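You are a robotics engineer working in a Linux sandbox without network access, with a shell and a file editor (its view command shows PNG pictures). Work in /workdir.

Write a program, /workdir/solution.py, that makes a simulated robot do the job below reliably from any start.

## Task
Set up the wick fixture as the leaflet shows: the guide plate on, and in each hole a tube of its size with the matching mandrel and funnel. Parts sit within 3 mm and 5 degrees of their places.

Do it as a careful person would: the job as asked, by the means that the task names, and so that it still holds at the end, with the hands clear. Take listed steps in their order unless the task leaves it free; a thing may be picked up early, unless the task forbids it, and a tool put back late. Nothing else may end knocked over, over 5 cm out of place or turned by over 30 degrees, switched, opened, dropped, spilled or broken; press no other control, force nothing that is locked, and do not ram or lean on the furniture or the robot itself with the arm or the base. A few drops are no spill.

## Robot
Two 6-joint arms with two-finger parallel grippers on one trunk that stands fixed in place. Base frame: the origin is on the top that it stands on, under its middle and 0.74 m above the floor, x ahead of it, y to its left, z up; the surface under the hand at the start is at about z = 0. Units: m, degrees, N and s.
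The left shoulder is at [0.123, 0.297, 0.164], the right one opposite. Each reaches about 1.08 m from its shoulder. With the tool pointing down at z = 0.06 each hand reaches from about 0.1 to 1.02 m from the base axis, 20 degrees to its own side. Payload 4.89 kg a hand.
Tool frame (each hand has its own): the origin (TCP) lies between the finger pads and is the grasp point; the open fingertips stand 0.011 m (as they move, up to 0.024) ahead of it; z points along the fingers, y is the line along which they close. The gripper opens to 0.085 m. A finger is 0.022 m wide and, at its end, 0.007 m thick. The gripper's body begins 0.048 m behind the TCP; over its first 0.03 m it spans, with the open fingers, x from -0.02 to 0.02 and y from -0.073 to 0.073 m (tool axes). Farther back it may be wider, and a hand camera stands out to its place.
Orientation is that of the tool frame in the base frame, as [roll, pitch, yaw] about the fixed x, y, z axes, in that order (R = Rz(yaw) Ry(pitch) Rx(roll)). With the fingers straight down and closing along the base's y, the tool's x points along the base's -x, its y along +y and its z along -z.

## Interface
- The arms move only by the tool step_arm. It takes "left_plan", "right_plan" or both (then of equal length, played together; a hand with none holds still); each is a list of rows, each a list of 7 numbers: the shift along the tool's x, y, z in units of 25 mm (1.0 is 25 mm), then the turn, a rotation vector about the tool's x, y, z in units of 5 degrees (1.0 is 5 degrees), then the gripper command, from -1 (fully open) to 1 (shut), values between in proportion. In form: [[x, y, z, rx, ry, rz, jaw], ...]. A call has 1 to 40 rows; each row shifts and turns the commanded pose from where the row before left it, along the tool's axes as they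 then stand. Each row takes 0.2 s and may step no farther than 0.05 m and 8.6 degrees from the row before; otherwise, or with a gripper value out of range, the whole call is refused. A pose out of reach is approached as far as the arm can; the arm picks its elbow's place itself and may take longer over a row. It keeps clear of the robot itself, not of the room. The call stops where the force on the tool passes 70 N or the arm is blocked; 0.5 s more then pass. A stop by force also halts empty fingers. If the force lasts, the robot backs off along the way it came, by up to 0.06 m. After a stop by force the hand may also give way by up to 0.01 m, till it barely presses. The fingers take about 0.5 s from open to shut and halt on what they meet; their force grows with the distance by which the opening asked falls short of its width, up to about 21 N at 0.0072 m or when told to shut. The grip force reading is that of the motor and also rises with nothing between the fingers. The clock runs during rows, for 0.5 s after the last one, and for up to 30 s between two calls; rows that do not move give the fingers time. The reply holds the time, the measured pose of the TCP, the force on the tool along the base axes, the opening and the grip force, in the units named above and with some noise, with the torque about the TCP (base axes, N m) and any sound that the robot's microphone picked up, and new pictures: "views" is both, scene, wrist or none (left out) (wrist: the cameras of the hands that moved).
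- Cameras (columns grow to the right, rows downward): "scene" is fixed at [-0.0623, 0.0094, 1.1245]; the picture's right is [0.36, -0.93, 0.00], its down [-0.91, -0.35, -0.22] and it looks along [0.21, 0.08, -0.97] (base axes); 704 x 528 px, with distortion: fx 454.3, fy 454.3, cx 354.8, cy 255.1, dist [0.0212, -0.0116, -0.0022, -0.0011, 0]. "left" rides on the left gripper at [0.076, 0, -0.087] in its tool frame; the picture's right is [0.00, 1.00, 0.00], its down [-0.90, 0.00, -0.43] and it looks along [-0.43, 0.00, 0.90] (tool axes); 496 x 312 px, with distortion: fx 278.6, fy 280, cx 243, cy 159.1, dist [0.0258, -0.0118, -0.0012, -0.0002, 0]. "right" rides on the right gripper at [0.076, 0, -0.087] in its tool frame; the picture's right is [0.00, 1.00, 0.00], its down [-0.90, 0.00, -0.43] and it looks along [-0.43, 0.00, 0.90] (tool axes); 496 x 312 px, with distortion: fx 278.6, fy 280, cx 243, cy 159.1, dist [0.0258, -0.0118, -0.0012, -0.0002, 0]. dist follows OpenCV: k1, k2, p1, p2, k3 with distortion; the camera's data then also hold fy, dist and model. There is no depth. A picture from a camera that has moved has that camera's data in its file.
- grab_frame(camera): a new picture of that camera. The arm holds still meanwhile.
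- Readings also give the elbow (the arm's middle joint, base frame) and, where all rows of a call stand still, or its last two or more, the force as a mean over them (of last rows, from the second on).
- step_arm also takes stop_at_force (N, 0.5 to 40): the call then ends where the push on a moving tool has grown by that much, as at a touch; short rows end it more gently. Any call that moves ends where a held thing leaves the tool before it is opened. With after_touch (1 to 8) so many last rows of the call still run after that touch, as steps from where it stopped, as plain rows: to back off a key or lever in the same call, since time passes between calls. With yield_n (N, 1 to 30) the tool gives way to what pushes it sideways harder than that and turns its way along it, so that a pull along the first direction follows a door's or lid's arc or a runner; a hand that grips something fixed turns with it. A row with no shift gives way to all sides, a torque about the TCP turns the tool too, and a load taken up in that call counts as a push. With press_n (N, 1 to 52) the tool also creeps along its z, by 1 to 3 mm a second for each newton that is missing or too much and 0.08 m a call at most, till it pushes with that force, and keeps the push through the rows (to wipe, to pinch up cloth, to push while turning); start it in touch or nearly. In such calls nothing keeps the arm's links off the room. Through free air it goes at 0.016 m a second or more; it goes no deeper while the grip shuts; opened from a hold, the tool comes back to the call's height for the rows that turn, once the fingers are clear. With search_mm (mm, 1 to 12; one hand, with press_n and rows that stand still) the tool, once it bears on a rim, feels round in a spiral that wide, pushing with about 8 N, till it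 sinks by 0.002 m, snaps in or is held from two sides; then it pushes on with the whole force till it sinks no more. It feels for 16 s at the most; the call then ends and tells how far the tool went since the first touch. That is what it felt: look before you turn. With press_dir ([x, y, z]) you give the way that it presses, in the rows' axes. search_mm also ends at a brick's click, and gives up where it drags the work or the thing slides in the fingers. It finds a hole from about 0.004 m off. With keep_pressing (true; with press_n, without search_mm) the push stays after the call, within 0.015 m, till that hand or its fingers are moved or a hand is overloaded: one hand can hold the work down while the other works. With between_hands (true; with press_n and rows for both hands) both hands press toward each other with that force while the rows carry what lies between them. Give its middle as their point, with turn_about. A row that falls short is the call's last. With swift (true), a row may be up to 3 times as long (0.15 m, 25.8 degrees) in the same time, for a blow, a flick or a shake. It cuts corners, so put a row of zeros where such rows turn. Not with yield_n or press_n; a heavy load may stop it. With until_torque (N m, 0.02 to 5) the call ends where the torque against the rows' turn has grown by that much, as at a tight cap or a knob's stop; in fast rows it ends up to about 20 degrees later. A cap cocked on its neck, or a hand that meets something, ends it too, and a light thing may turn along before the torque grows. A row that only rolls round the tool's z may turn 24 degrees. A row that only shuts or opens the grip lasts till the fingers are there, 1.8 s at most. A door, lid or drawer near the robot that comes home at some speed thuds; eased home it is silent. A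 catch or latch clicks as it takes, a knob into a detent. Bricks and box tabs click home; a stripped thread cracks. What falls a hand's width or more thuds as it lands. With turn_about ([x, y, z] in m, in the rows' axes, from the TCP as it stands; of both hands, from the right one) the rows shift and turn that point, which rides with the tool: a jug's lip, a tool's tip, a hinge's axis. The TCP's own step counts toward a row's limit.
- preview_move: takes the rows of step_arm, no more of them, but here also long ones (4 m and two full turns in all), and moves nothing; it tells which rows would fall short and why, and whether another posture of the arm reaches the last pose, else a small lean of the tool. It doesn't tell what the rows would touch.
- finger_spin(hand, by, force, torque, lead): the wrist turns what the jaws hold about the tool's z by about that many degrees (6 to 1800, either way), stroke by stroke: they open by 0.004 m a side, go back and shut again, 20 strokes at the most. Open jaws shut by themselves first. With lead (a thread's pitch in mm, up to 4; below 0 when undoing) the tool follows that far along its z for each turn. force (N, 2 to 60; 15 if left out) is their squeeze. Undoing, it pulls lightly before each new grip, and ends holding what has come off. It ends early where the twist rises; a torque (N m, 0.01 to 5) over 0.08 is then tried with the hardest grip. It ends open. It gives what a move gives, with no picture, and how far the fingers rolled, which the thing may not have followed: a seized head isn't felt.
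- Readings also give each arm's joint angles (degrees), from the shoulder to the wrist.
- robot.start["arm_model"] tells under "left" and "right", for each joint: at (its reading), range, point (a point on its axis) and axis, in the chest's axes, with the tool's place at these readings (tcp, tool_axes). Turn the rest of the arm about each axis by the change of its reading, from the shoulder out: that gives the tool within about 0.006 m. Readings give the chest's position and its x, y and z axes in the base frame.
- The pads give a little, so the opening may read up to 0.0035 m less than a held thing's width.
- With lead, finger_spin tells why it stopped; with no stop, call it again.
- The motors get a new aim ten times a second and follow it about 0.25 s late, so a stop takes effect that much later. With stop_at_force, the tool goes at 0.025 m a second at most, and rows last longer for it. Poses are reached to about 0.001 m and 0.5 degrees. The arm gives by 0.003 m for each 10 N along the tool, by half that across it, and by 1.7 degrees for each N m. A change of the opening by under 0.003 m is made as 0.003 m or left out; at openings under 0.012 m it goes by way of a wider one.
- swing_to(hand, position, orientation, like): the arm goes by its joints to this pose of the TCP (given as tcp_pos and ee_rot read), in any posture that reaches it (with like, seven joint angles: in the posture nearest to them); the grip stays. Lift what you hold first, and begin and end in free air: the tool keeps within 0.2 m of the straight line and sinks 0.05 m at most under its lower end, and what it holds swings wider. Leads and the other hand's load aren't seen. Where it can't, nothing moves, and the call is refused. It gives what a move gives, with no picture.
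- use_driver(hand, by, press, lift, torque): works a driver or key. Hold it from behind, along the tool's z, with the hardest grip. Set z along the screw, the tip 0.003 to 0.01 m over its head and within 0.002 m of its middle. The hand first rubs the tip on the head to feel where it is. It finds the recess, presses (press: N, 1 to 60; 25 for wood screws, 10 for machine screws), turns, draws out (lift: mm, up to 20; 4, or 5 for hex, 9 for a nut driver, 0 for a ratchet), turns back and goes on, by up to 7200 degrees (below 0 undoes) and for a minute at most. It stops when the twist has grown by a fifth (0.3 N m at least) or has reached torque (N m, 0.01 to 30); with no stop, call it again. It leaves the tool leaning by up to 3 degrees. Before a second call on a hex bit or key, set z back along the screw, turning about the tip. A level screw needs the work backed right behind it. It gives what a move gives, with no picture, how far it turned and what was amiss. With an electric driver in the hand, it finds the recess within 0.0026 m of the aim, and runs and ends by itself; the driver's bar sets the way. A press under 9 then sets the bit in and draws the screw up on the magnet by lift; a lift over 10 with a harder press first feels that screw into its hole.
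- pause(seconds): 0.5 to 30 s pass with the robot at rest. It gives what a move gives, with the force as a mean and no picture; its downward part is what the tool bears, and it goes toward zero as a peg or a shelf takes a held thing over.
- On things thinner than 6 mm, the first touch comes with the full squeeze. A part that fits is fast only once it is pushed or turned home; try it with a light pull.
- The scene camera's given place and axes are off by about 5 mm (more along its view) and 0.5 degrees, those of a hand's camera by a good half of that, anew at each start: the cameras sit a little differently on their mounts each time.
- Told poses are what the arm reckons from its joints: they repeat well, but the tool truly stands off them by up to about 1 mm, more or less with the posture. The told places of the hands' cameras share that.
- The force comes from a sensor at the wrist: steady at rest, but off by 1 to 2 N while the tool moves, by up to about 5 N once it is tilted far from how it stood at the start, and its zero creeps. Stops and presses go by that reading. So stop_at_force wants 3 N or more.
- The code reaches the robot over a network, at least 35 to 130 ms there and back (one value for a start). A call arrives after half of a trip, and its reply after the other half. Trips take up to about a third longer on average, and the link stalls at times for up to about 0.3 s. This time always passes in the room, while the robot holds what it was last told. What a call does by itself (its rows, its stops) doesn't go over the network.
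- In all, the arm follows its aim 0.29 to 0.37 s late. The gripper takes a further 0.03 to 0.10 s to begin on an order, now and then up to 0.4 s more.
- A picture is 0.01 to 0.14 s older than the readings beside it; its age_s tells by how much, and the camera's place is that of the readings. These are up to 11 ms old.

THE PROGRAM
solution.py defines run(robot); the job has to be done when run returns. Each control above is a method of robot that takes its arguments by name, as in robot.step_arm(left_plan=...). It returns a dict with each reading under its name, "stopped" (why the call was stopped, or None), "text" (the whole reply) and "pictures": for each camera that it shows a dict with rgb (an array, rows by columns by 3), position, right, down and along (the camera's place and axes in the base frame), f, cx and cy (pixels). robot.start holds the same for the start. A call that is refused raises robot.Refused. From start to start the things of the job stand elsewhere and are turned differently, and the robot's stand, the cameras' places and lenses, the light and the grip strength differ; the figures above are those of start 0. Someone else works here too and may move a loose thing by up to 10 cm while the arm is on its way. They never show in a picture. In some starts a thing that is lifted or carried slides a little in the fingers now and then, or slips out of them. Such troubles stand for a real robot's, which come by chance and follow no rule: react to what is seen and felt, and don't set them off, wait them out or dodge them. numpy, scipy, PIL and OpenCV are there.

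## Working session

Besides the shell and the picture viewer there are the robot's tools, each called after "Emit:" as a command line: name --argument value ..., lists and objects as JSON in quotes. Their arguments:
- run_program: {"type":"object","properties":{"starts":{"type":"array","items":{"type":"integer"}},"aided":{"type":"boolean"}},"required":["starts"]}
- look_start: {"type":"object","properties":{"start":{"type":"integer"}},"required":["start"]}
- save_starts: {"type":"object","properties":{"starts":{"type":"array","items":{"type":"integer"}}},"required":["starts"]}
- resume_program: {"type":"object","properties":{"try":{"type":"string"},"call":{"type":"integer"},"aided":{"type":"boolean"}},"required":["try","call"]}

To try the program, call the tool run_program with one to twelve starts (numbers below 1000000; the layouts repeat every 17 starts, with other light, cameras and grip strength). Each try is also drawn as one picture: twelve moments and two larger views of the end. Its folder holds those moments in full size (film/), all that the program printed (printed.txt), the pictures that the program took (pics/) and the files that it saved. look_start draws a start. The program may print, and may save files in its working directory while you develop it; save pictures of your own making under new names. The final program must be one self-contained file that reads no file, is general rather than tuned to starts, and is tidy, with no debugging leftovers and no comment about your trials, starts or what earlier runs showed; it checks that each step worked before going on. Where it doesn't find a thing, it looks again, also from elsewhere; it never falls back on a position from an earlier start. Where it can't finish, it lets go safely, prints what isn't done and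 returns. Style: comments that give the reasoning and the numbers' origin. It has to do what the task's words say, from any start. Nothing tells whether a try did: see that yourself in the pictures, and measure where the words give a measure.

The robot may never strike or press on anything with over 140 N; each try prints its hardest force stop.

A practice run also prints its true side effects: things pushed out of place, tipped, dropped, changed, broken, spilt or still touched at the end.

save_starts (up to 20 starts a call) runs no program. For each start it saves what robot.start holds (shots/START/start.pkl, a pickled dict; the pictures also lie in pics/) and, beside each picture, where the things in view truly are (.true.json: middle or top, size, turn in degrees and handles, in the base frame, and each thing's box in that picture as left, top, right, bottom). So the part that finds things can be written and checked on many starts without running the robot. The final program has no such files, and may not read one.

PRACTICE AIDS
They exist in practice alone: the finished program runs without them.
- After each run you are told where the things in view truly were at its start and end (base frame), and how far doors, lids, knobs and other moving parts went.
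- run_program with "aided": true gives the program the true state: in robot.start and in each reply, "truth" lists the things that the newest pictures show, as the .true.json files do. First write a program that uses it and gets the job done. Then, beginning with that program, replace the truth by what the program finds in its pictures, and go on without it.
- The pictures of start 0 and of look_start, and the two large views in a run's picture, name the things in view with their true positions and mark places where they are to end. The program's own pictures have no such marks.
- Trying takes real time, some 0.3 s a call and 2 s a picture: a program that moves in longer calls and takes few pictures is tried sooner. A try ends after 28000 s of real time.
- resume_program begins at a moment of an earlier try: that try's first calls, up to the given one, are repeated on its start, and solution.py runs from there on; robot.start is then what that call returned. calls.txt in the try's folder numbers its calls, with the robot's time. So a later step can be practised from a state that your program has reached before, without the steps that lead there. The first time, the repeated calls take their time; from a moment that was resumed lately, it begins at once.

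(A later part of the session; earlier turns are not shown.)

```bash
cd /workdir; wc -l dev/p[0-9]_*.py; cat dev/p4_search.py
```

```text
   287 dev/p1_model.py
   340 dev/p2_vision.py
   192 dev/p3_hand.py
   194 dev/p4_search.py
   328 dev/p5_place.py
   221 dev/p6_sight.py
   423 dev/p7_job.py
  1985 total


# ------------------------------------------------------------------- searching the whole table

CELL = 3 * MM           # two pixels of a survey picture
CORNER = np.array([-0.20, -0.76])
CELLS = (540, 360)      # rows along y, columns along x: all that the arms can reach ahead


def from_above(views, height, measure):
    """Map measure(image) onto a level plane: its mean over the views that see each cell, and which are seen."""
    rows, columns = np.indices(CELLS)
    plane = np.stack([CORNER[0] + CELL * columns, CORNER[1] + CELL * rows, np.full(CELLS, height)], axis=-1)
    total, count = 0, np.zeros(CELLS, np.float32)
    for view in views:
        pixels, _, shown = view.shows(apply(inverse(view.camera), plane))
        # Blur first, so that a close picture's fine detail is not sampled at random.
        blur = 0.4 * CELL * view.focal[0] / max(view.camera[2, 3] - height, 0.05)
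        flat = cv2.remap(cv2.GaussianBlur(view.image, (0, 0), blur), pixels.astype(np.float32), None,
                         cv2.INTER_LINEAR, borderMode=cv2.BORDER_REPLICATE)
        total, count = total + shown * measure(flat), count + shown
    return total / np.maximum(count, 1), (count > 0).astype(np.float32)


def peaks(scores, count, apart):
    """Indices of the highest local maxima, at least apart metres from each other."""
    scores, found = scores.copy(), []
    rows, columns = np.indices(CELLS)
    for _ in range(count):
        row, column = np.unravel_index(scores.argmax(), CELLS)
        found.append((row, column))
        scores[np.hypot(rows - row, columns - column) < apart / CELL] = -np.inf
    return found


def cell_place(cell):
    return CORNER + CELL * np.array(cell[::-1])


def edge_map(views, height):
    return from_above(views, height, lambda flat: edge_field(flat, 1.0))


def bar_candidates(edge_maps, edges, height, count):
    """The places on a map of edges where an outline fits best."""
    found, seen = map(fft.fft2, edge_maps)
    best, best_yaw = np.full(CELLS, -1.0), np.zeros(CELLS)
    for yaw in range(0, 180, 2):
        points, tangents = (apply(frame(yaw=yaw), part) for part in np.hsplit(edges, 2))
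        cells = tuple(np.round(-points[:, 1::-1] / CELL).astype(int).T)
        template, where = np.zeros(CELLS, np.complex64), np.zeros(CELLS, np.float32)
        np.add.at(template, cells, -(tangents[:, 0] - 1j * tangents[:, 1]) ** 2)
        np.add.at(where, cells, 1)
        # Up to a quarter of the outline may be hidden without loss.
        scores = (fft.ifft2(found * fft.fft2(template)).real
                  / np.maximum(fft.ifft2(seen * fft.fft2(where)).real, 0.75 * len(edges)))
        best_yaw[scores > best] = yaw
        best = np.maximum(best, scores)
    return [frame((*cell_place(cell), height), best_yaw[cell]) for cell in peaks(best, count, 0.025)]


def find_bars(views, shape, count):
    """Poses and scores of a bar lying on the table, best first, each at a place of its own."""
    matches = [best_match(views, shape, around(pose, x=(0.006, 0.002), y=(0.004, 0.002), yaw=(2, 1)))
               for pose in bar_candidates(edge_map(views, shape.size[2]), shape.top_edges(), shape.size[2], count)]
    found = []
    for pose, score in sorted(matches, key=lambda match: -match[1]):
        if all((np.abs(inverse(other) @ pose)[:2, 3] > shape.size[:2]).any() for other, _ in found):
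            found.append((pose, score))
    return found


def lying(shape, place, yaw, slope=None):
    """The pose of a round part on its side, its middle over place and its top toward yaw.

    slope is how far that top is raised; left out, it rests on the table alone, which tips a funnel.
    """
    if slope is None:
        slope = 10 if shape.profile[-1][1] > shape.profile[1][1] else 0
    rise, run = np.sin(np.radians(slope)), np.cos(np.radians(slope))
    height = max(radius * run + (shape.length / 2 - along) * rise for along, radius in shape.profile)
    return frame((*place[:2], height), yaw, 90 - slope) @ frame((0, 0, -shape.length / 2))


def level_at(shape, pose):
    """The level frame at the middle of a fallen part, with x toward its top."""
    return frame(apply(pose, shape.length / 2 * UP), heading(pose[:2, 2]))


def find_fallen_rods(views, earlier, shape):
    """Rough poses of a rod that lies or leans where the earlier pictures show none, best first."""
    outline = Bar((shape.length, 2 * shape.radius, 0)).top_edges()
    matches = []
    for height in shape.radius + np.array([0, 0.018, RACK_SIZE[2], PLATE_TOP]):
        (now, seen), (before, seen_before) = edge_map(views, height), edge_map(earlier, height)
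        for level in bar_candidates(((now - before) * seen_before, seen), outline, height, 16):
            pose = level @ frame(pitch=90) @ frame((0, 0, -shape.length / 2))
            pose, score = best_match(views, shape, around(pose, level, y=(0.004, 0.001), yaw=(3, 1.5)))
            matches.append((pose, score - max(best_match(earlier, shape, [pose])[1], 0)))
    found = []
    for pose, score in sorted(matches, key=lambda match: -match[1]):
        offsets = [(level_at(shape, pose) - level_at(shape, other))[:2, 3] for other in found]
        if score > 0.15 and all(np.linalg.norm(offset) > 0.04 for offset in offsets):
            found.append(pose)
            dbg("   fallen", level_at(shape, pose), score)  #D
    return found


def fit_fallen_rod(views, shape, pose, flat):
    """A fallen rod's pose and score.  Its sides fit either way round, so its ends alone tell which is the point."""
    def refined(pose):
        spread = (3, 2, 0.1, 0.05, 0.2, 2) if flat else (3, 2, 2, 0.05, 2, 2)
        return fit(views, shape, pose, spread, level_at(shape, pose))[0]

    def score_of_ends(pose):
        # Each end is found on its own in each picture: a pixel's error in length would blur the choice.
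        return sum(best_match([view], Ends(shape, (end,)), around(pose, z=(0.003, 0.0005)), blur=0.7)[1]
                   for view in views for end in (0, 1))

    free = {} if flat else dict(z=(0.006, 0.002), pitch=(4.5, 1.5))
    pose, _ = best_match(views, shape, around(pose, level_at(shape, pose), y=(0.003, 0.001), yaw=(3, 1), **free))
    pose, ends, ways = refined(pose), Ends(shape), []
    for way in (pose, pose @ frame(shape.length * UP, roll=180)):
        way = refined(best_match(views, shape, around(way, z=(0.030, 0.002)))[0])
        ways.append(refined(best_match(views, ends, around(way, z=(0.008, 0.0005)), blur=1.0)[0]))
    dbg("   ends", flat, [round(best_match(views, ends, [way], blur=0.7)[1], 2) for way in ways], [round(best_match(views, shape, [way], blur=1.0)[1], 2) for way in ways])  #D
    return best_match(views, shape, [max(ways, key=score_of_ends)], blur=1.0)


def match_fallen_rod(views, shape, guess, bars):
    """The pose and score of a rod within a few centimetres of a guess: on the table, on a bar, or leaning."""
    level = level_at(shape, guess)
    cores = [Solid(bar.pose, tuple(np.subtract(bar.half, 2 * MM))) for bar in bars]

    def best_of(rests, count, flat):
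        grids = [around(rest, level, x=(0.024, 0.008), y=(0.012, 0.002), yaw=(12, 2)) for rest in rests]
        rough = sorted((best_match(views, shape, grid, blur=2.0) for grid in grids), key=lambda match: -match[1])
        fits = [fit_fallen_rod(views, shape, pose, flat) for pose, _ in rough[:count]]
        # With more freedom any outline fits a little better, so a leaning pose has to fit clearly better.
        return [(pose, score + 0.05 * flat) for pose, score in fits
                if gap_to_solids(apply(pose, np.linspace(0, shape.length, 12)[:, None] * UP)[None], MM, cores)[0] > 0]

    floors = [0] + [bar.pose[2, 3] + bar.half[2] for bar in bars
                    if (np.abs(inverse(bar.pose) @ level)[:2, 3] < np.add(bar.half[:2], 0.015)).all()]
    rests = [lying(shape, level[:3, 3], heading(level[:2, 0]), slope) for slope in range(-50, 51, 5)]
    level_rests = [shifted(rests[len(rests) // 2], floor * UP) for floor in floors]
    matches = best_of(level_rests, 3, flat=True) + best_of(rests, 3, flat=False)
    if not matches:
        return guess, 0.0
    pose, _ = max(matches, key=lambda match: match[1])
    # Any long edge passes for a rod's side, so its ends count as much.
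    _, of_ends = best_match(views, Ends(shape), [pose], blur=0.7)
    _, of_whole = best_match(views, shape, [pose], blur=1.0)
    return pose, (of_ends + of_whole) / 2


def tint(image, red):
    """How red, or else how blue, each pixel is; copper and grey give about 0."""
    reds, greens, blues = np.moveaxis(image, -1, 0)
    excess = reds - 2.2 * greens + 0.4 * blues if red else blues - 0.9 * greens - 0.9 * reds
    return np.clip(4 * excess / (reds + greens + blues + 40), 0, 1)


def spot_map(views, height, red, size):
    """Spots of a colour at a height, less their surroundings, so that a large coloured thing gives none."""
    colour, _ = from_above(views, height, lambda flat: tint(flat, red))
    return ndimage.gaussian_filter(colour, size / CELL) - 2 * ndimage.gaussian_filter(colour, 4 * size / CELL)


def funnel_candidates(views, wide, count):
    """Places and strengths of spots like a funnel: the wide ones are red, the narrow ones blue."""
    spots = spot_map(views, 0.018, wide, 0.008)
    return [(cell_place(cell), spots[cell]) for cell in peaks(spots, count, 0.025)]


# The funnels printed on the leaflet: height up the sheet, and places across it (mm) of red and blue ones.
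PRINTED = ((67, (-93, -159), (-115, -137)), (101, (57, -7), (35, 14)), (128, (117,), (158,)))


def find_leaflet(views):
    """The frame at the middle of the leaflet's foot, with x to its back, and the share of its spots seen."""
    marks = []
    for height, *places in PRINTED:
        for red, across in zip((True, False), places):
            points = apply(frame(pitch=SHEET_LEAN), [(0, place * MM, height * MM) for place in across])
            spots = np.clip(spot_map(views, points[0, 2] + 2 * MM, red, 0.005), 0, None)
            marks += [(point, np.tanh(spots / 0.05)) for point in points]
    best = np.eye(4), 0.0
    for yaw in np.arange(-45, 45.1, 1.0):
        scores = np.mean([np.roll(spots, np.round(-apply(frame(yaw=yaw), point)[1::-1] / CELL).astype(int), (0, 1))
                          for point, spots in marks], axis=0)
        if scores.max() > best[1]:
            best = frame((*cell_place(np.unravel_index(scores.argmax(), CELLS)), 0), yaw), float(scores.max())
    return best
```

```bash
cd /workdir && cat dev/p1_model.py dev/p2_vision.py
```

```text
"""Set up the wick fixture in the leaflet's order: guide plate, tubes, mandrels, funnels.

Everything is found with the hand cameras: a survey from above gives rough places, and a
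model of each thing's edges is then fitted to close pictures, on the table, in the hand and in
its seat.  Lengths are in metres, angles in degrees, frames are 4 x 4 matrices in the base frame.
"""
import copy
import itertools
from contextlib import contextmanager, suppress
from dataclasses import dataclass, field

import cv2
import numpy as np
from scipy import fft, ndimage
from scipy.spatial.transform import Rotation

MM = 1e-3
UP = np.array([0.0, 0.0, 1.0])


class Setback(Exception):
    """A step did not work; it may be tried again after a new look."""


class NoWay(Setback):
    """An arm cannot get to a pose, and has not moved."""


# ---------------------------------------------------------------------------------- frames

def frame(position=(0, 0, 0), yaw=0.0, pitch=0.0, roll=0.0):
    matrix = np.eye(4)
    matrix[:3, :3] = Rotation.from_euler("xyz", [roll, pitch, yaw], degrees=True).as_matrix()
    matrix[:3, 3] = position
    return matrix


def nudge(step):
    """The frame of a small step: three shifts, then a rotation vector in degrees."""
    matrix = np.eye(4)
    matrix[:3, :3] = Rotation.from_rotvec(step[3:6], degrees=True).as_matrix()
    matrix[:3, 3] = step[:3]
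    return matrix


def shifted(pose, shift):
    moved = pose.copy()
    moved[:3, 3] += shift
    return moved


def turned_about(pose, pivot, turn):
    """A pose turned about a point by a rotation vector in the base frame."""
    return nudge(np.r_[pivot, turn]) @ shifted(pose, -np.asarray(pivot))


def apply(pose, points):
    return np.asarray(points, float) @ pose[:3, :3].T + pose[:3, 3]


def unit(vectors):
    return vectors / np.maximum(np.linalg.norm(vectors, axis=-1, keepdims=True), 1e-12)


def heading(vector):
    return float(np.degrees(np.arctan2(vector[1], vector[0])))


def wrap(angle):
    return (angle + 180.0) % 360.0 - 180.0


def along_axis(origin, axis):
    """A frame at origin whose z is axis, reached from upright by the shortest turn."""
    axis = unit(np.asarray(axis, float))
    slope = np.degrees(np.arccos(np.clip(axis[2], -1, 1)))
    return frame(origin, heading(axis), slope) @ frame(yaw=-heading(axis))


def lean(pose):
    """The angle between a frame's z and the vertical."""
    return float(np.degrees(np.arccos(np.clip(pose[2, 2], -1, 1))))


inverse = np.linalg.inv
FINGERS_DOWN = frame(pitch=180.0)


def tool(position, yaw, pitch=0.0):
    """A tool pose whose jaws close level.

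    At yaw 0 the camera is on the robot's side and looks ahead.  A positive pitch raises the
    camera over the fingers, a negative one lowers it beside them.
    """
    return frame(position, yaw, pitch) @ FINGERS_DOWN


def tools(coordinates):
    """Tool poses for rows of x, y, z, yaw, pitch, roll."""
    poses = np.tile(np.eye(4), (len(coordinates), 1, 1))
    poses[:, :3, :3] = Rotation.from_euler("xyz", coordinates[:, :2:-1], degrees=True).as_matrix()
    poses[:, :3, 3] = coordinates[:, :3]
    return poses @ FINGERS_DOWN


def tool_angles(pose):
    """Yaw, pitch and roll of a tool pose, as tool() counts them."""
    return Rotation.from_matrix((pose @ FINGERS_DOWN)[:3, :3]).as_euler("xyz", degrees=True)[::-1]


# ------------------------------------------------------------------------------- the parts
# Sizes are the parts' own, triangulated from hand-camera pictures.  Bars have their x along
# their length and their origin in the middle of the top face.

SEATS = (-0.0675, -0.0225, 0.0225, 0.0675)      # 45 mm pitch, in the block and in both racks
SEAT_IS_WIDE = (True, False, False, True)       # the leaflet's and the block's 12, 10, 10, 12 mm
POSTS = (-0.105, 0.105)
BLOCK_SIZE = (0.240, 0.060, 0.030)
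PLATE_SIZE = (0.240, 0.036, 0.010)
RACK_SIZE = (0.180, 0.044, 0.040)
PLATE_TOP = 0.072                               # plate lying on the posts' shoulders
PIN_TOP = 0.086
RACK_FLOOR = 0.005
SHEET_WIDTH, SHEET_HEIGHT, SHEET_LEAN, STAND_DEPTH = 0.420, 0.297, 29.0, 0.195


# ---------------------------------------------------------------------- solids and clearance

@dataclass
class Solid:
    """A box whose upright edges are rounded by radius; with no length and width, a cylinder."""
    pose: np.ndarray
    half: tuple
    radius: float = 0.0


def bar_solid(pose, size):
    return Solid(pose @ frame((0, 0, -size[2] / 2)), tuple(np.array(size) / 2))


def cylinder(start, end, radius):
    start, end = np.asarray(start, float), np.asarray(end, float)
    return Solid(along_axis((start + end) / 2, end - start),
                 (0.0, 0.0, np.linalg.norm(end - start) / 2), radius)


def gap_to_solids(centres, radii, solids):
    """For each pose (first axis), the least gap between its balls and the solids."""
    gap = np.ones(len(centres))
    for solid in solids:
        local = np.abs((centres - solid.pose[:3, 3]) @ solid.pose[:3, :3]) - solid.half
        side = np.hypot(np.maximum(local[..., 0], 0), np.maximum(local[..., 1], 0)) - solid.radius
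        distance = np.hypot(np.maximum(side, 0), np.maximum(local[..., 2], 0))
        gap = np.minimum(gap, (distance - radii).min(axis=1))
    return gap


def gap_to_links(centres, radii, start, end, radius):
    """The same for one capsule that moves with the pose."""
    span = (end - start)[:, None]
    offset = centres - start[:, None]
    share = np.clip((offset * span).sum(-1) / (span * span).sum(-1), 0, 1)
    return (np.linalg.norm(offset - share[..., None] * span, axis=-1) - radii).min(axis=1) - radius


# The mast between the arms: foot, bracket and pole, as large as preview_move takes them.
MAST = [cylinder((0, 0, 0), (0, 0, 0.042), 0.051),
        cylinder((0, 0, 0), (0, 0, 0.090), 0.036),
        Solid(frame((-0.010, 0, 0.093)), (0.089, 0.036, 0.013)),
        cylinder((0.002, 0, 0.10), (-0.038, 0, 0.26), 0.017),
        cylinder((-0.038, 0, 0.26), (-0.192, 0, 0.90), 0.045)]


PAD = 0.011     # half the width of a pad; its last 22 mm are what grips


def fingertip(opening):
    """How far the fingertips stand ahead of the TCP: 11 mm when open, 24 mm when shut."""
    return 0.024 - 0.013 * (max(opening - 0.010, 0.0) / 0.075) ** 2.3


def hand_balls(opening):
    """Rows of x, y, z, radius in the tool frame that fill the fingers, gripper and camera."""
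    tip, half = fingertip(opening), opening / 2
    balls = []
    for side in (-1, 1):
        balls += [(x, side * (half + 0.004), tip - back, 0.0045)
                  for x in (-0.007, 0.0, 0.007) for back in (0.0045, 0.012)]
        balls += [(x, side * (half + 0.008), tip - 0.023, 0.008) for x in (-0.004, 0.004)]
        balls += [(0, side * (half + 0.011), tip - 0.038, 0.013),
                  (0, side * (half + 0.015), tip - 0.055, 0.017),
                  (0, side * (0.038 + 0.35 * half), -0.060, 0.023),
                  (0, side * 0.045, -0.082, 0.023)]
    balls += [(0, 0, -0.070, 0.025), (0, 0, -0.100, 0.042), (0.050, 0, -0.112, 0.018),
              (0.083, -0.006, -0.103, 0.018), (0.083, 0.006, -0.103, 0.018)]
    # Opposite the camera a box stands out to 53 mm, as the other hand's camera shows it.
    balls += [(-0.042, y, z, 0.014) for y in (-0.007, 0.007) for z in (-0.090, -0.105)]
    return np.array(balls)


class Arm:
    """Where an arm's links are for given tool poses, elbow up as it stands at the start.

    The lengths are the distances between the joint axes in robot.start["arm_model"].
    """
    SHOULDER_HEIGHT, UPPER, FORE, WRIST, REACH_BACK = 0.164, 0.425, 0.392, 0.100, 0.242
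    UPPER_ASIDE, FORE_ASIDE, TOOL_ASIDE = 0.138, 0.007, 0.134

    def __init__(self, base):
        self.base = np.array([base[0], base[1], 0.0])
        self.inward = np.sign(base[1])          # the two arms mirror each other

    def bearing(self, points):
        offset = np.atleast_2d(points)[:, :2] - self.base[:2]
        aside = np.clip(self.TOOL_ASIDE / np.linalg.norm(offset, axis=1), -1, 1)
        return np.arctan2(offset[:, 1], offset[:, 0]) + self.inward * np.arcsin(aside)

    def links(self, poses):
        """Capsules (start, end, radius) by name, and whether each pose is within the joints' range."""
        pointing = poses[:, :3, 2]
        wrist = poses[:, :3, 3] - self.REACH_BACK * pointing
        bearing = self.bearing(wrist)
        ahead = np.stack([np.cos(bearing), np.sin(bearing), 0 * bearing], axis=1)
        aside = self.inward * np.cross(ahead, UP)
        wrist_axis = self.inward * unit(np.cross(aside, pointing))
        fore_end = wrist - self.WRIST * wrist_axis - self.TOOL_ASIDE * aside
        shoulder = self.base + self.SHOULDER_HEIGHT * UP + 0 * ahead
        out, up = ((fore_end - shoulder) * ahead).sum(1), (fore_end - shoulder)[:, 2]
        bend = np.arccos(np.clip((out ** 2 + up ** 2 - self.UPPER ** 2 - self.FORE ** 2)
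                                 / (2 * self.UPPER * self.FORE), -1, 1))
        raise_ = np.arctan2(out, up) - np.arctan2(self.FORE * np.sin(bend),
                                                  self.UPPER + self.FORE * np.cos(bend))
        elbow = shoulder + self.UPPER * (np.sin(raise_)[:, None] * ahead + np.cos(raise_)[:, None] * UP)
        # Limits: a few degrees inside the joints' ranges, and away from the straight elbow
        # and the straight wrist, where small tool moves need large joint moves.
        roll_cosine = -(poses[:, :3, 0] * wrist_axis).sum(1)
        within = ((np.linalg.norm((wrist - self.base)[:, :2], axis=1) > self.TOOL_ASIDE + 0.02)
                  & (bend > np.radians(15)) & (bend < np.radians(161))
                  & (raise_ > np.radians(-90)) & (np.abs(bearing) < np.radians(150))
                  & (np.abs((aside * pointing).sum(1)) < 0.91)
                  & (roll_cosine > np.cos(np.radians(170))))
        return {"base": (self.base + 0 * ahead, self.base + 0.183 * UP + 0 * ahead, 0.075),
                "shoulder": (shoulder, shoulder + 0.158 * aside, 0.062),
                "upper": (shoulder + self.UPPER_ASIDE * aside, elbow + self.UPPER_ASIDE * aside, 0.055),
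                "elbow": (elbow, elbow + 0.147 * aside, 0.060),
                "fore": (elbow + self.FORE_ASIDE * aside, fore_end + self.FORE_ASIDE * aside, 0.045),
                "wrist 1": (fore_end - 0.013 * aside, fore_end + 0.127 * aside, 0.048),
                "wrist 2": (wrist - 0.110 * wrist_axis, wrist + 0.010 * wrist_axis, 0.043),
                "wrist 3": (wrist - 0.020 * pointing, wrist + 0.130 * pointing, 0.043)}, within

    def solids(self, pose, opening, margin=0.035):
        """The arm as an obstacle for the other one."""
        links, _ = self.links(pose[None])
        solids = []
        for start, end, radius in links.values():
            cap = radius * unit(end[0] - start[0])
            solids.append(cylinder(start[0] - cap, end[0] + cap, radius + margin))
        return solids + [Solid(pose @ frame((0.035, 0, -0.050)), (0.070, 0.035 + opening / 2, 0.075))]

    def gaps(self, poses, opening, room, robot, load=None):
        """For each pose, the gap to the room and the gap to the robot itself.

        load holds the balls of a held thing in the tool frame.  Out of reach counts as no gap.
        """
        links, within = self.links(poses)

        def balls_of(names):
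            counts = [12 if name in ("upper", "fore") else 5 for name in names]
            centres = [np.linspace(links[name][0], links[name][1], count, axis=1)
                       for name, count in zip(names, counts)]
            return np.concatenate(centres, axis=1), np.repeat([links[name][2] for name in names], counts)

        carried = hand_balls(opening) if load is None else np.vstack([hand_balls(opening), load])
        centres = carried[:, :3] @ poses[:, :3, :3].transpose(0, 2, 1) + poses[:, None, :3, 3]
        wrist_centres, wrist_radii = balls_of(["wrist 1", "wrist 2", "wrist 3"])
        end = np.concatenate([centres, wrist_centres], axis=1), np.r_[carried[:, 3], wrist_radii]
        arm_centres, arm_radii = balls_of(["shoulder", "upper", "elbow", "fore"])
        whole = np.concatenate([end[0], arm_centres], axis=1), np.r_[end[1], arm_radii]
        # The fingertips may go down to the table; the rest of the hand has to stay off it.
        above_table = (end[0][..., 2] - end[1] + np.where(end[1] < 0.01, 0.012, 0)).min(axis=1)
        room_gap = np.minimum(gap_to_solids(*whole, room), above_table)
        # The radii of these three include the margin that the robot keeps from itself.
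        robot_gap = np.min([gap_to_links(*end, *links["base"][:2], 0.090),
                            gap_to_links(*end, *links["shoulder"][:2], 0.068),
                            gap_to_links(*end, *links["upper"][:2], 0.086),
                            gap_to_solids(*whole, robot)], axis=0)
        return room_gap, np.where(within, robot_gap, -1.0)


# -------------------------------------------------------------------------- edge models

def line_edges(start, end, count):
    start, end = np.asarray(start, float), np.asarray(end, float)
    shares = (np.arange(count)[:, None] + 0.5) / count
    return np.hstack([start + shares * (end - start), np.tile(unit(end - start), (count, 1))])


def circle_edges(centre, radius, count):
    angle = np.arange(count) * 2 * np.pi / count
    radial = np.stack([np.cos(angle), np.sin(angle), 0 * angle], axis=1)
    return np.hstack([centre + radius * radial, np.cross(UP, radial)])


@dataclass
class Bar:
    """A flat bar with holes (place along it, diameter).  Edges are rows of point and tangent."""
    size: tuple
    holes: tuple = ()

    def top_edges(self):
        length, width = self.size[0] / 2, self.size[1] / 2
        edges = [line_edges((-length, side * width, 0), (length, side * width, 0), 40) for side in (-1, 1)]
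        edges += [line_edges((side * length, -width, 0), (side * length, width, 0), 14) for side in (-1, 1)]
        return np.vstack(edges + [circle_edges((place, 0, 0), bore / 2, 16) for place, bore in self.holes])

    def edges(self, eye):
        """What an eye at this place in the bar's frame sees: the top, and the foot of near sides."""
        top = self.top_edges()
        outward = np.isclose(np.abs(top[:, :2]), np.array(self.size[:2]) / 2) * np.sign(top[:, :2])
        near = (outward * (eye[:2] - top[:, :2])).sum(1) > 0
        return np.vstack([top, top[near] - (0, 0, self.size[2], 0, 0, 0)])


@dataclass
class Turned:
    """A round part standing on its origin: a profile of (height, radius), and such circles inside it."""
    profile: tuple
    inside: tuple = ()          # the first is its mouth
    shown_from: float = 0.0     # below this height it is inside a hole

    @property
    def length(self):
        return self.profile[-1][0]

    @property
    def radius(self):
        return max(radius for _, radius in self.profile)

    def radius_at(self, height):
        return np.interp(height, *np.transpose(self.profile), left=0, right=0)
< truncated lines 341-349 >
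...stance, bearing = np.hypot(eye[0], eye[1]), np.arctan2(eye[1], eye[0])
        for (low, low_radius), (high, high_radius) in zip(profile, profile[1:]):
            # The outline of a cone is where its surface normal is square to the line of sight.
            cosine = (low_radius + (high_radius - low_radius) / (high - low) * (eye[2] - low)) / max(distance, MM)
            if abs(cosine) < 1:
                for angle in bearing + np.arccos(cosine) * np.array([-1, 1]):
                    radial = np.array([np.cos(angle), np.sin(angle), 0])
                    edges.append(line_edges(low * UP + low_radius * radial, high * UP + high_radius * radial,
                                            int(np.clip((high - low) / (1.5 * MM), 1, 45))))
            if low_radius == high_radius and low > 0:
                edges.append(circle_edges((0, 0, low), low_radius, 24))
        edges = np.vstack(edges)
        # Drop what the part itself hides, by stepping from each point toward the eye.
        sight = edges[:, None, :3] + unit(eye - edges[:, :3])[:, None] * np.geomspace(0.5, 40, 14)[:, None] * MM
        hidden = (np.hypot(sight[..., 0], sight[..., 1]) < self.radius_at(sight[..., 2]) - 0.45 * MM).any(axis=1)
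        edges = [edges[~hidden & (edges[:, 2] >= self.shown_from)]]
        for height, radius in self.inside if eye[2] > self.length else ():
            circle = circle_edges((0, 0, height), radius, 24)
            at_mouth = circle[:, :2] + (eye[:2] - circle[:, :2]) * (self.length - height) / (eye[2] - height)
            edges.append(circle[np.linalg.norm(at_mouth, axis=1) < self.inside[0][1] + 0.1 * MM])
        return np.vstack(edges)


@dataclass
class Ends:
    """The ends of a rod (0 is the pointed one, 1 the blunt one), as far as its point could reach."""
    rod: Turned
    which: tuple = (0, 1)

    def edges(self, eye):
        edges = self.rod.edges(eye)
        from_ends = np.abs(edges[:, 2:3] - np.multiply(self.which, self.rod.length))
        return edges[from_ends.min(axis=1) <= self.rod.profile[1][0]]


BLOCK = Bar(BLOCK_SIZE, tuple((seat, 0.0129 if wide else 0.0109) for seat, wide in zip(SEATS, SEAT_IS_WIDE)))
PLATE = Bar(PLATE_SIZE, BLOCK.holes + tuple((post, 0.0087) for post in POSTS))
RACK = Bar(RACK_SIZE)
# By kind and by whether it is the wide one.
SHAPES = {
    ("tube", True): Turned(((0, 0.003), (0.013, 0.006), (0.110, 0.006)), ((0.110, 0.005),)),
    ("tube", False): Turned(((0, 0.003), (0.012, 0.005), (0.110, 0.005)), ((0.110, 0.004),)),
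    ("mandrel", True): Turned(((0, 0.0013), (0.006, 0.0043), (0.125, 0.0043))),
    ("mandrel", False): Turned(((0, 0.0013), (0.006, 0.0033), (0.125, 0.0033))),
    ("funnel", True): Turned(((0, 0.010), (0.0125, 0.010), (0.022, 0.014), (0.032, 0.014)),
                             ((0.032, 0.0127), (0.0235, 0.0127), (0.0135, 0.0055))),
    ("funnel", False): Turned(((0, 0.009), (0.0130, 0.009), (0.022, 0.014), (0.032, 0.014)),
                              ((0.032, 0.0127), (0.0235, 0.0127), (0.0135, 0.0045))),
}


# ----------------------------------------------------------------------------- pictures

def camera_frame(picture):
    axes = np.column_stack([picture["right"], picture["down"], picture["along"]])
    matrix = frame(picture["position"])
    matrix[:3, :3] = Rotation.from_matrix(axes).as_matrix()
    return matrix


def edge_field(image, blur):
    """Edges as complex numbers: twice their direction, and a size that levels off toward 1.

    Doubling the angle makes dark-to-light and light-to-dark alike, which the metal parts need:
    they mirror the room and may be either.  Logarithms make shade and full light alike.
    """
    level = cv2.GaussianBlur(np.log(image + 12), (0, 0), blur)
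    slope = (cv2.Sobel(level, cv2.CV_32F, 1, 0) + 1j * cv2.Sobel(level, cv2.CV_32F, 0, 1)) * blur / 8
    return ((slope ** 2).sum(-1) / ((np.abs(slope) ** 2).sum(-1) + 0.07 ** 2)).astype(np.complex64)


@dataclass
class Mount:
    """Where a camera sits on its tool as told, and the step from there to where it really is."""
    told: np.ndarray
    fix: np.ndarray = field(default_factory=lambda: np.eye(4))


class View:
    """A hand-camera picture with its lens and place, and what of it the robot itself hides."""

    def __init__(self, picture, mount, opening):
        self.image = picture["rgb"].astype(np.float32)
        self.focal = np.array([picture["f"], picture.get("fy", picture["f"])])
        self.centre = np.array([picture["cx"], picture["cy"]])
        self.distortion = np.array(picture.get("dist", np.zeros(5)), float)
        self.told, self.mount = camera_frame(picture), mount
        self.tool = self.told @ inverse(mount.told)
        self.nearest = np.full(self.image.shape[:2], np.inf, np.float32)
        self.hide_hand(self.tool, opening)
        self.fingers, self.nearest = self.nearest, np.full_like(self.nearest, np.inf)
        self.opening = opening
        self._fields = {}

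    @property
    def camera(self):
        return self.told @ self.mount.fix

    def pixels(self, points):
        """Pixels of points in the camera's frame."""
        depth = np.maximum(points[..., 2], 0.01)
        # Far outside the picture the lens polynomial would fold back into it.
        x, y = np.clip(points[..., 0] / depth, -1.2, 1.2), np.clip(points[..., 1] / depth, -1.2, 1.2)
        k1, k2, p1, p2, k3 = self.distortion
        square = x * x + y * y
        radial = 1 + square * (k1 + square * (k2 + square * k3))
        return np.stack([x * radial + 2 * p1 * x * y + p2 * (square + 2 * x * x),
                         y * radial + 2 * p2 * x * y + p1 * (square + 2 * y * y)], axis=-1) * self.focal + self.centre

    def hide_balls(self, centres, radii):
        centres = apply(inverse(self.camera), centres)
        ring = circle_edges((0, 0, 0), 1.0, 16)[:, :3]
        for centre, radius in zip(centres, radii):
            if centre[2] > radius + 0.01:
                self._hide(apply(along_axis(centre, centre), 1.05 * radius * ring), centre[2])

    def hide_hand(self, pose, opening):
        balls = hand_balls(opening)
        self.hide_balls(apply(pose, balls[:, :3]), balls[:, 3] + MM)

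    def hide_solids(self, solids):
        for solid in solids:
            corners = np.array(list(itertools.product((-1, 1), repeat=3))) * solid.half
            rim = corners[:, None] + circle_edges((0, 0, 0), solid.radius, 8)[None, :, :3]
            points = apply(inverse(self.camera) @ solid.pose, rim.reshape(-1, 3))
            # Points along its chords stand in for corners that lie behind the camera.
            points = np.linspace(points, points[::-1], 9).reshape(-1, 3)
            points = points[points[:, 2] > 0.02]
            if len(points) > 2:
                self._hide(points, points[:, 2].min())

    def _hide(self, points, depth):
        patch = np.zeros(self.nearest.shape, np.uint8)
        cv2.fillConvexPoly(patch, cv2.convexHull(np.round(self.pixels(points)).astype(np.int32)), 1)
        np.minimum(self.nearest, depth, out=self.nearest, where=patch > 0)

    def shows(self, points):
        """Pixels of points in the camera's frame, their array index, and which are in plain view."""
        pixels = self.pixels(points)
        rows, columns = self.nearest.shape
        inside = ((pixels >= 3) & (pixels <= (columns - 4, rows - 4))).all(-1) & (points[..., 2] > 0.02)
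        index = np.round(pixels * inside[..., None]).astype(np.int32)
        index = index[..., 1], index[..., 0]
        depth = points[..., 2] - 3 * MM
        # The camera looks along the gap between the pads, so the fingers hide nothing in it.
        in_gap = np.abs(apply(self.mount.told @ self.mount.fix, points)[..., 1]) < self.opening / 2 + 1.5 * MM
        return pixels, index, inside & (self.nearest[index] > depth) & (in_gap | (self.fingers[index] > depth))

    def trace(self, poses, edges):
        """Like shows(), with unit normals, for edges at one or many poses in the camera's frame."""
        turn = np.swapaxes(poses[..., :3, :3], -1, -2)
        points = edges[:, :3] @ turn + poses[..., None, :3, 3]
        pixels, index, shown = self.shows(points)
        tangents = unit(self.pixels(points + 0.1 * MM * edges[:, 3:] @ turn) - pixels)
        return pixels, index, shown, tangents[..., ::-1] * (1, -1)

    def field(self, blur):
        if blur not in self._fields:
            self._fields[blur] = edge_field(self.image, blur)
        return self._fields[blur]

    def find_edges(self, pixels, normals, reach):
        """For each pixel, the offset along its normal to the best edge near it, and its contrast (0 to 1)."""
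        offsets = np.arange(-np.ceil(reach) - 1.5, np.ceil(reach) + 1.6, 0.5)
        line = pixels[:, None] + offsets[:, None] * normals[:, None]
        across = normals[:, None, ::-1] * (1, -1)
        profile = np.mean([cv2.remap(self.image, (line + side * across).astype(np.float32), None, cv2.INTER_CUBIC,
                                     borderMode=cv2.BORDER_REPLICATE) for side in (-0.8, 0, 0.8)], axis=0)
        slope = np.linalg.norm(profile[:, 3:] - profile[:, :-3], axis=-1)
        level = (profile[:, 3:] + profile[:, :-3]).mean(-1)[:, 1:-1] / 2
        offsets = offsets[2:-2][:-1] + 0.25
        before, here, after = slope[:, :-2], slope[:, 1:-1], slope[:, 2:]
        contrast = here / (here + 0.12 * level + 5) * ((here >= before) & (here > after))
        best = np.argmax(contrast * np.exp(-0.5 * (offsets / reach) ** 2), axis=1)
        pick = np.arange(len(pixels)), best
        bend = np.minimum((before + after - 2 * here)[pick], -1e-6)
        return offsets[best] + np.clip(0.25 * (before - after)[pick] / bend, -0.25, 0.25), contrast[pick]


# ------------------------------------------------------------------ fitting models to pictures

def best_match(views, shape, poses, blur=1.5, stay=0.0):
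    """Of many poses near one another, the one whose edges the pictures bear out best, and its score.

    A score is 1 for an outline that lies wholly on clear edges, and about 0 on bare table.
    stay is the score that a pose loses by lying 10 mm or more from the middle one.
    """
    poses = np.asarray(poses)
    total, count, in_sight = np.zeros((3, len(poses)))
    for view in views:
        in_camera = inverse(view.camera) @ poses
        edges = shape.edges(inverse(in_camera[len(poses) // 2])[:3, 3])
        _, index, shown, normals = view.trace(in_camera, edges)
        total += (shown * (view.field(blur)[index] * (normals[..., 0] - 1j * normals[..., 1]) ** 2).real).sum(1)
        count, in_sight = count + shown.sum(1), np.maximum(in_sight, shown.mean(1))
    # A pose must not gain by being mostly out of sight.
    scores = total / np.maximum(count, 1) * np.minimum(in_sight / 0.7, 1)
    moved = (poses - poses[len(poses) // 2])[:, :3] @ np.column_stack([edges[::10, :3], np.ones(len(edges[::10]))]).T
    best = np.argmax(scores - stay * np.minimum(np.linalg.norm(moved, axis=1).mean(1) / 0.010, 1))
    return poses[best], float(scores[best])


def around(pose, pivot=None, **spans):
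    """A grid of poses about one; spans are (half range, step) for x, y, z, yaw, pitch in pivot's frame."""
    pivot = pose if pivot is None else pivot
    axes = [np.arange(-round(span / step), round(span / step) + 1) * step
            for span, step in (spans.get(name, (0, 1)) for name in ("x", "y", "z", "yaw", "pitch", "roll"))]
    return pivot @ tools(np.array(list(itertools.product(*axes)))) @ FINGERS_DOWN @ inverse(pivot) @ pose


def align(views, shape, in_camera, spread, reaches):
    """Adjust numbers till the shape's edges lie on the pictures' edges.

    in_camera(numbers, view) gives the shape's pose in that camera; spread is how far each number
    may be from zero.  Returns the numbers and the share of shown edge that was found within a pixel.
    """
    spread = np.asarray(spread, float)
    scaled = np.zeros(len(spread))
    for reach in reaches:
        found = []
        for view in views:
            pose = in_camera(scaled * spread, view)
            edges = shape.edges(inverse(pose)[:3, 3])
            pixels, _, shown, normals = view.trace(pose, edges)
            if shown.any():
                offsets, contrast = view.find_edges(pixels[shown], normals[shown], reach)
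                found.append((view, edges[shown, :3], pixels[shown] + offsets[:, None] * normals[shown],
                              normals[shown], contrast))
        if sum(len(match[1]) for match in found) < 20:
            return scaled * spread, 0.0

        def misfit(numbers):
            return np.concatenate([((view.pixels(apply(in_camera(numbers * spread, view), points)) - target)
                                    * normals).sum(1) for view, points, target, normals, _ in found])

        contrast = np.concatenate([match[4] for match in found])
        error = misfit(scaled)
        slopes = np.stack([(misfit(scaled + 0.01 * one) - error) / 0.01 for one in np.eye(len(spread))], axis=1)
        step = np.zeros(len(spread))
        for _ in range(8):
            # Edges count by their contrast, and fade out where they disagree with the rest.
            weight = contrast ** 2 / (1 + ((error + slopes @ step) / (0.5 * reach)) ** 2) ** 2
            step = -np.linalg.solve(slopes.T * weight @ slopes + np.eye(len(spread)),
                                    slopes.T * weight @ error + scaled)
        scaled += step
    return scaled * spread, float(np.mean((np.abs(misfit(scaled)) < 1.0) & (contrast > 0.4)))


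def fit(views, shape, pose, spread, pivot=None, reaches=(3, 2, 1.5, 1.5)):
    """Refine a pose; spread is in mm and degrees along pivot's axes."""
    pivot = pose if pivot is None else pivot
    rest = inverse(pivot) @ pose

    def in_camera(step, view):
        return inverse(view.camera) @ pivot @ nudge(step) @ rest

    step, support = align(views, shape, in_camera, np.multiply(spread, [MM] * 3 + [1] * 3), reaches)
    return pivot @ nudge(step) @ rest, support


def settle(views, shape, grid, spread, pivot=None):
    """The best of a grid of poses, refined, with a score sharp enough to choose between such results."""
    pose, _ = best_match(views, shape, grid, stay=0.03)
    pose, _ = fit(views, shape, pose, spread, pivot)
    return best_match(views, shape, [pose], blur=1.0)


def calibrate(views, block):
    """Find from pictures of the block how one camera really sits, and where that arm finds the block."""
    mount = views[0].mount

    def in_camera(numbers, view):
        return inverse(view.told @ mount.fix @ nudge(numbers[6:])) @ block @ nudge(numbers[:6])

    # The block lies flat at a known height; the camera is told to 3 mm and 0.3 degrees.
    spread = [10 * MM, 10 * MM, 0.1 * MM, 0.02, 0.02, 3.0] + [3 * MM] * 3 + [0.4] * 3
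    numbers, support = align(views, BLOCK, in_camera, spread, (9, 7, 5, 3, 2, 1.5, 1.5))
    mount.fix = mount.fix @ nudge(numbers[6:])
    return block @ nudge(numbers[:6]), support
```

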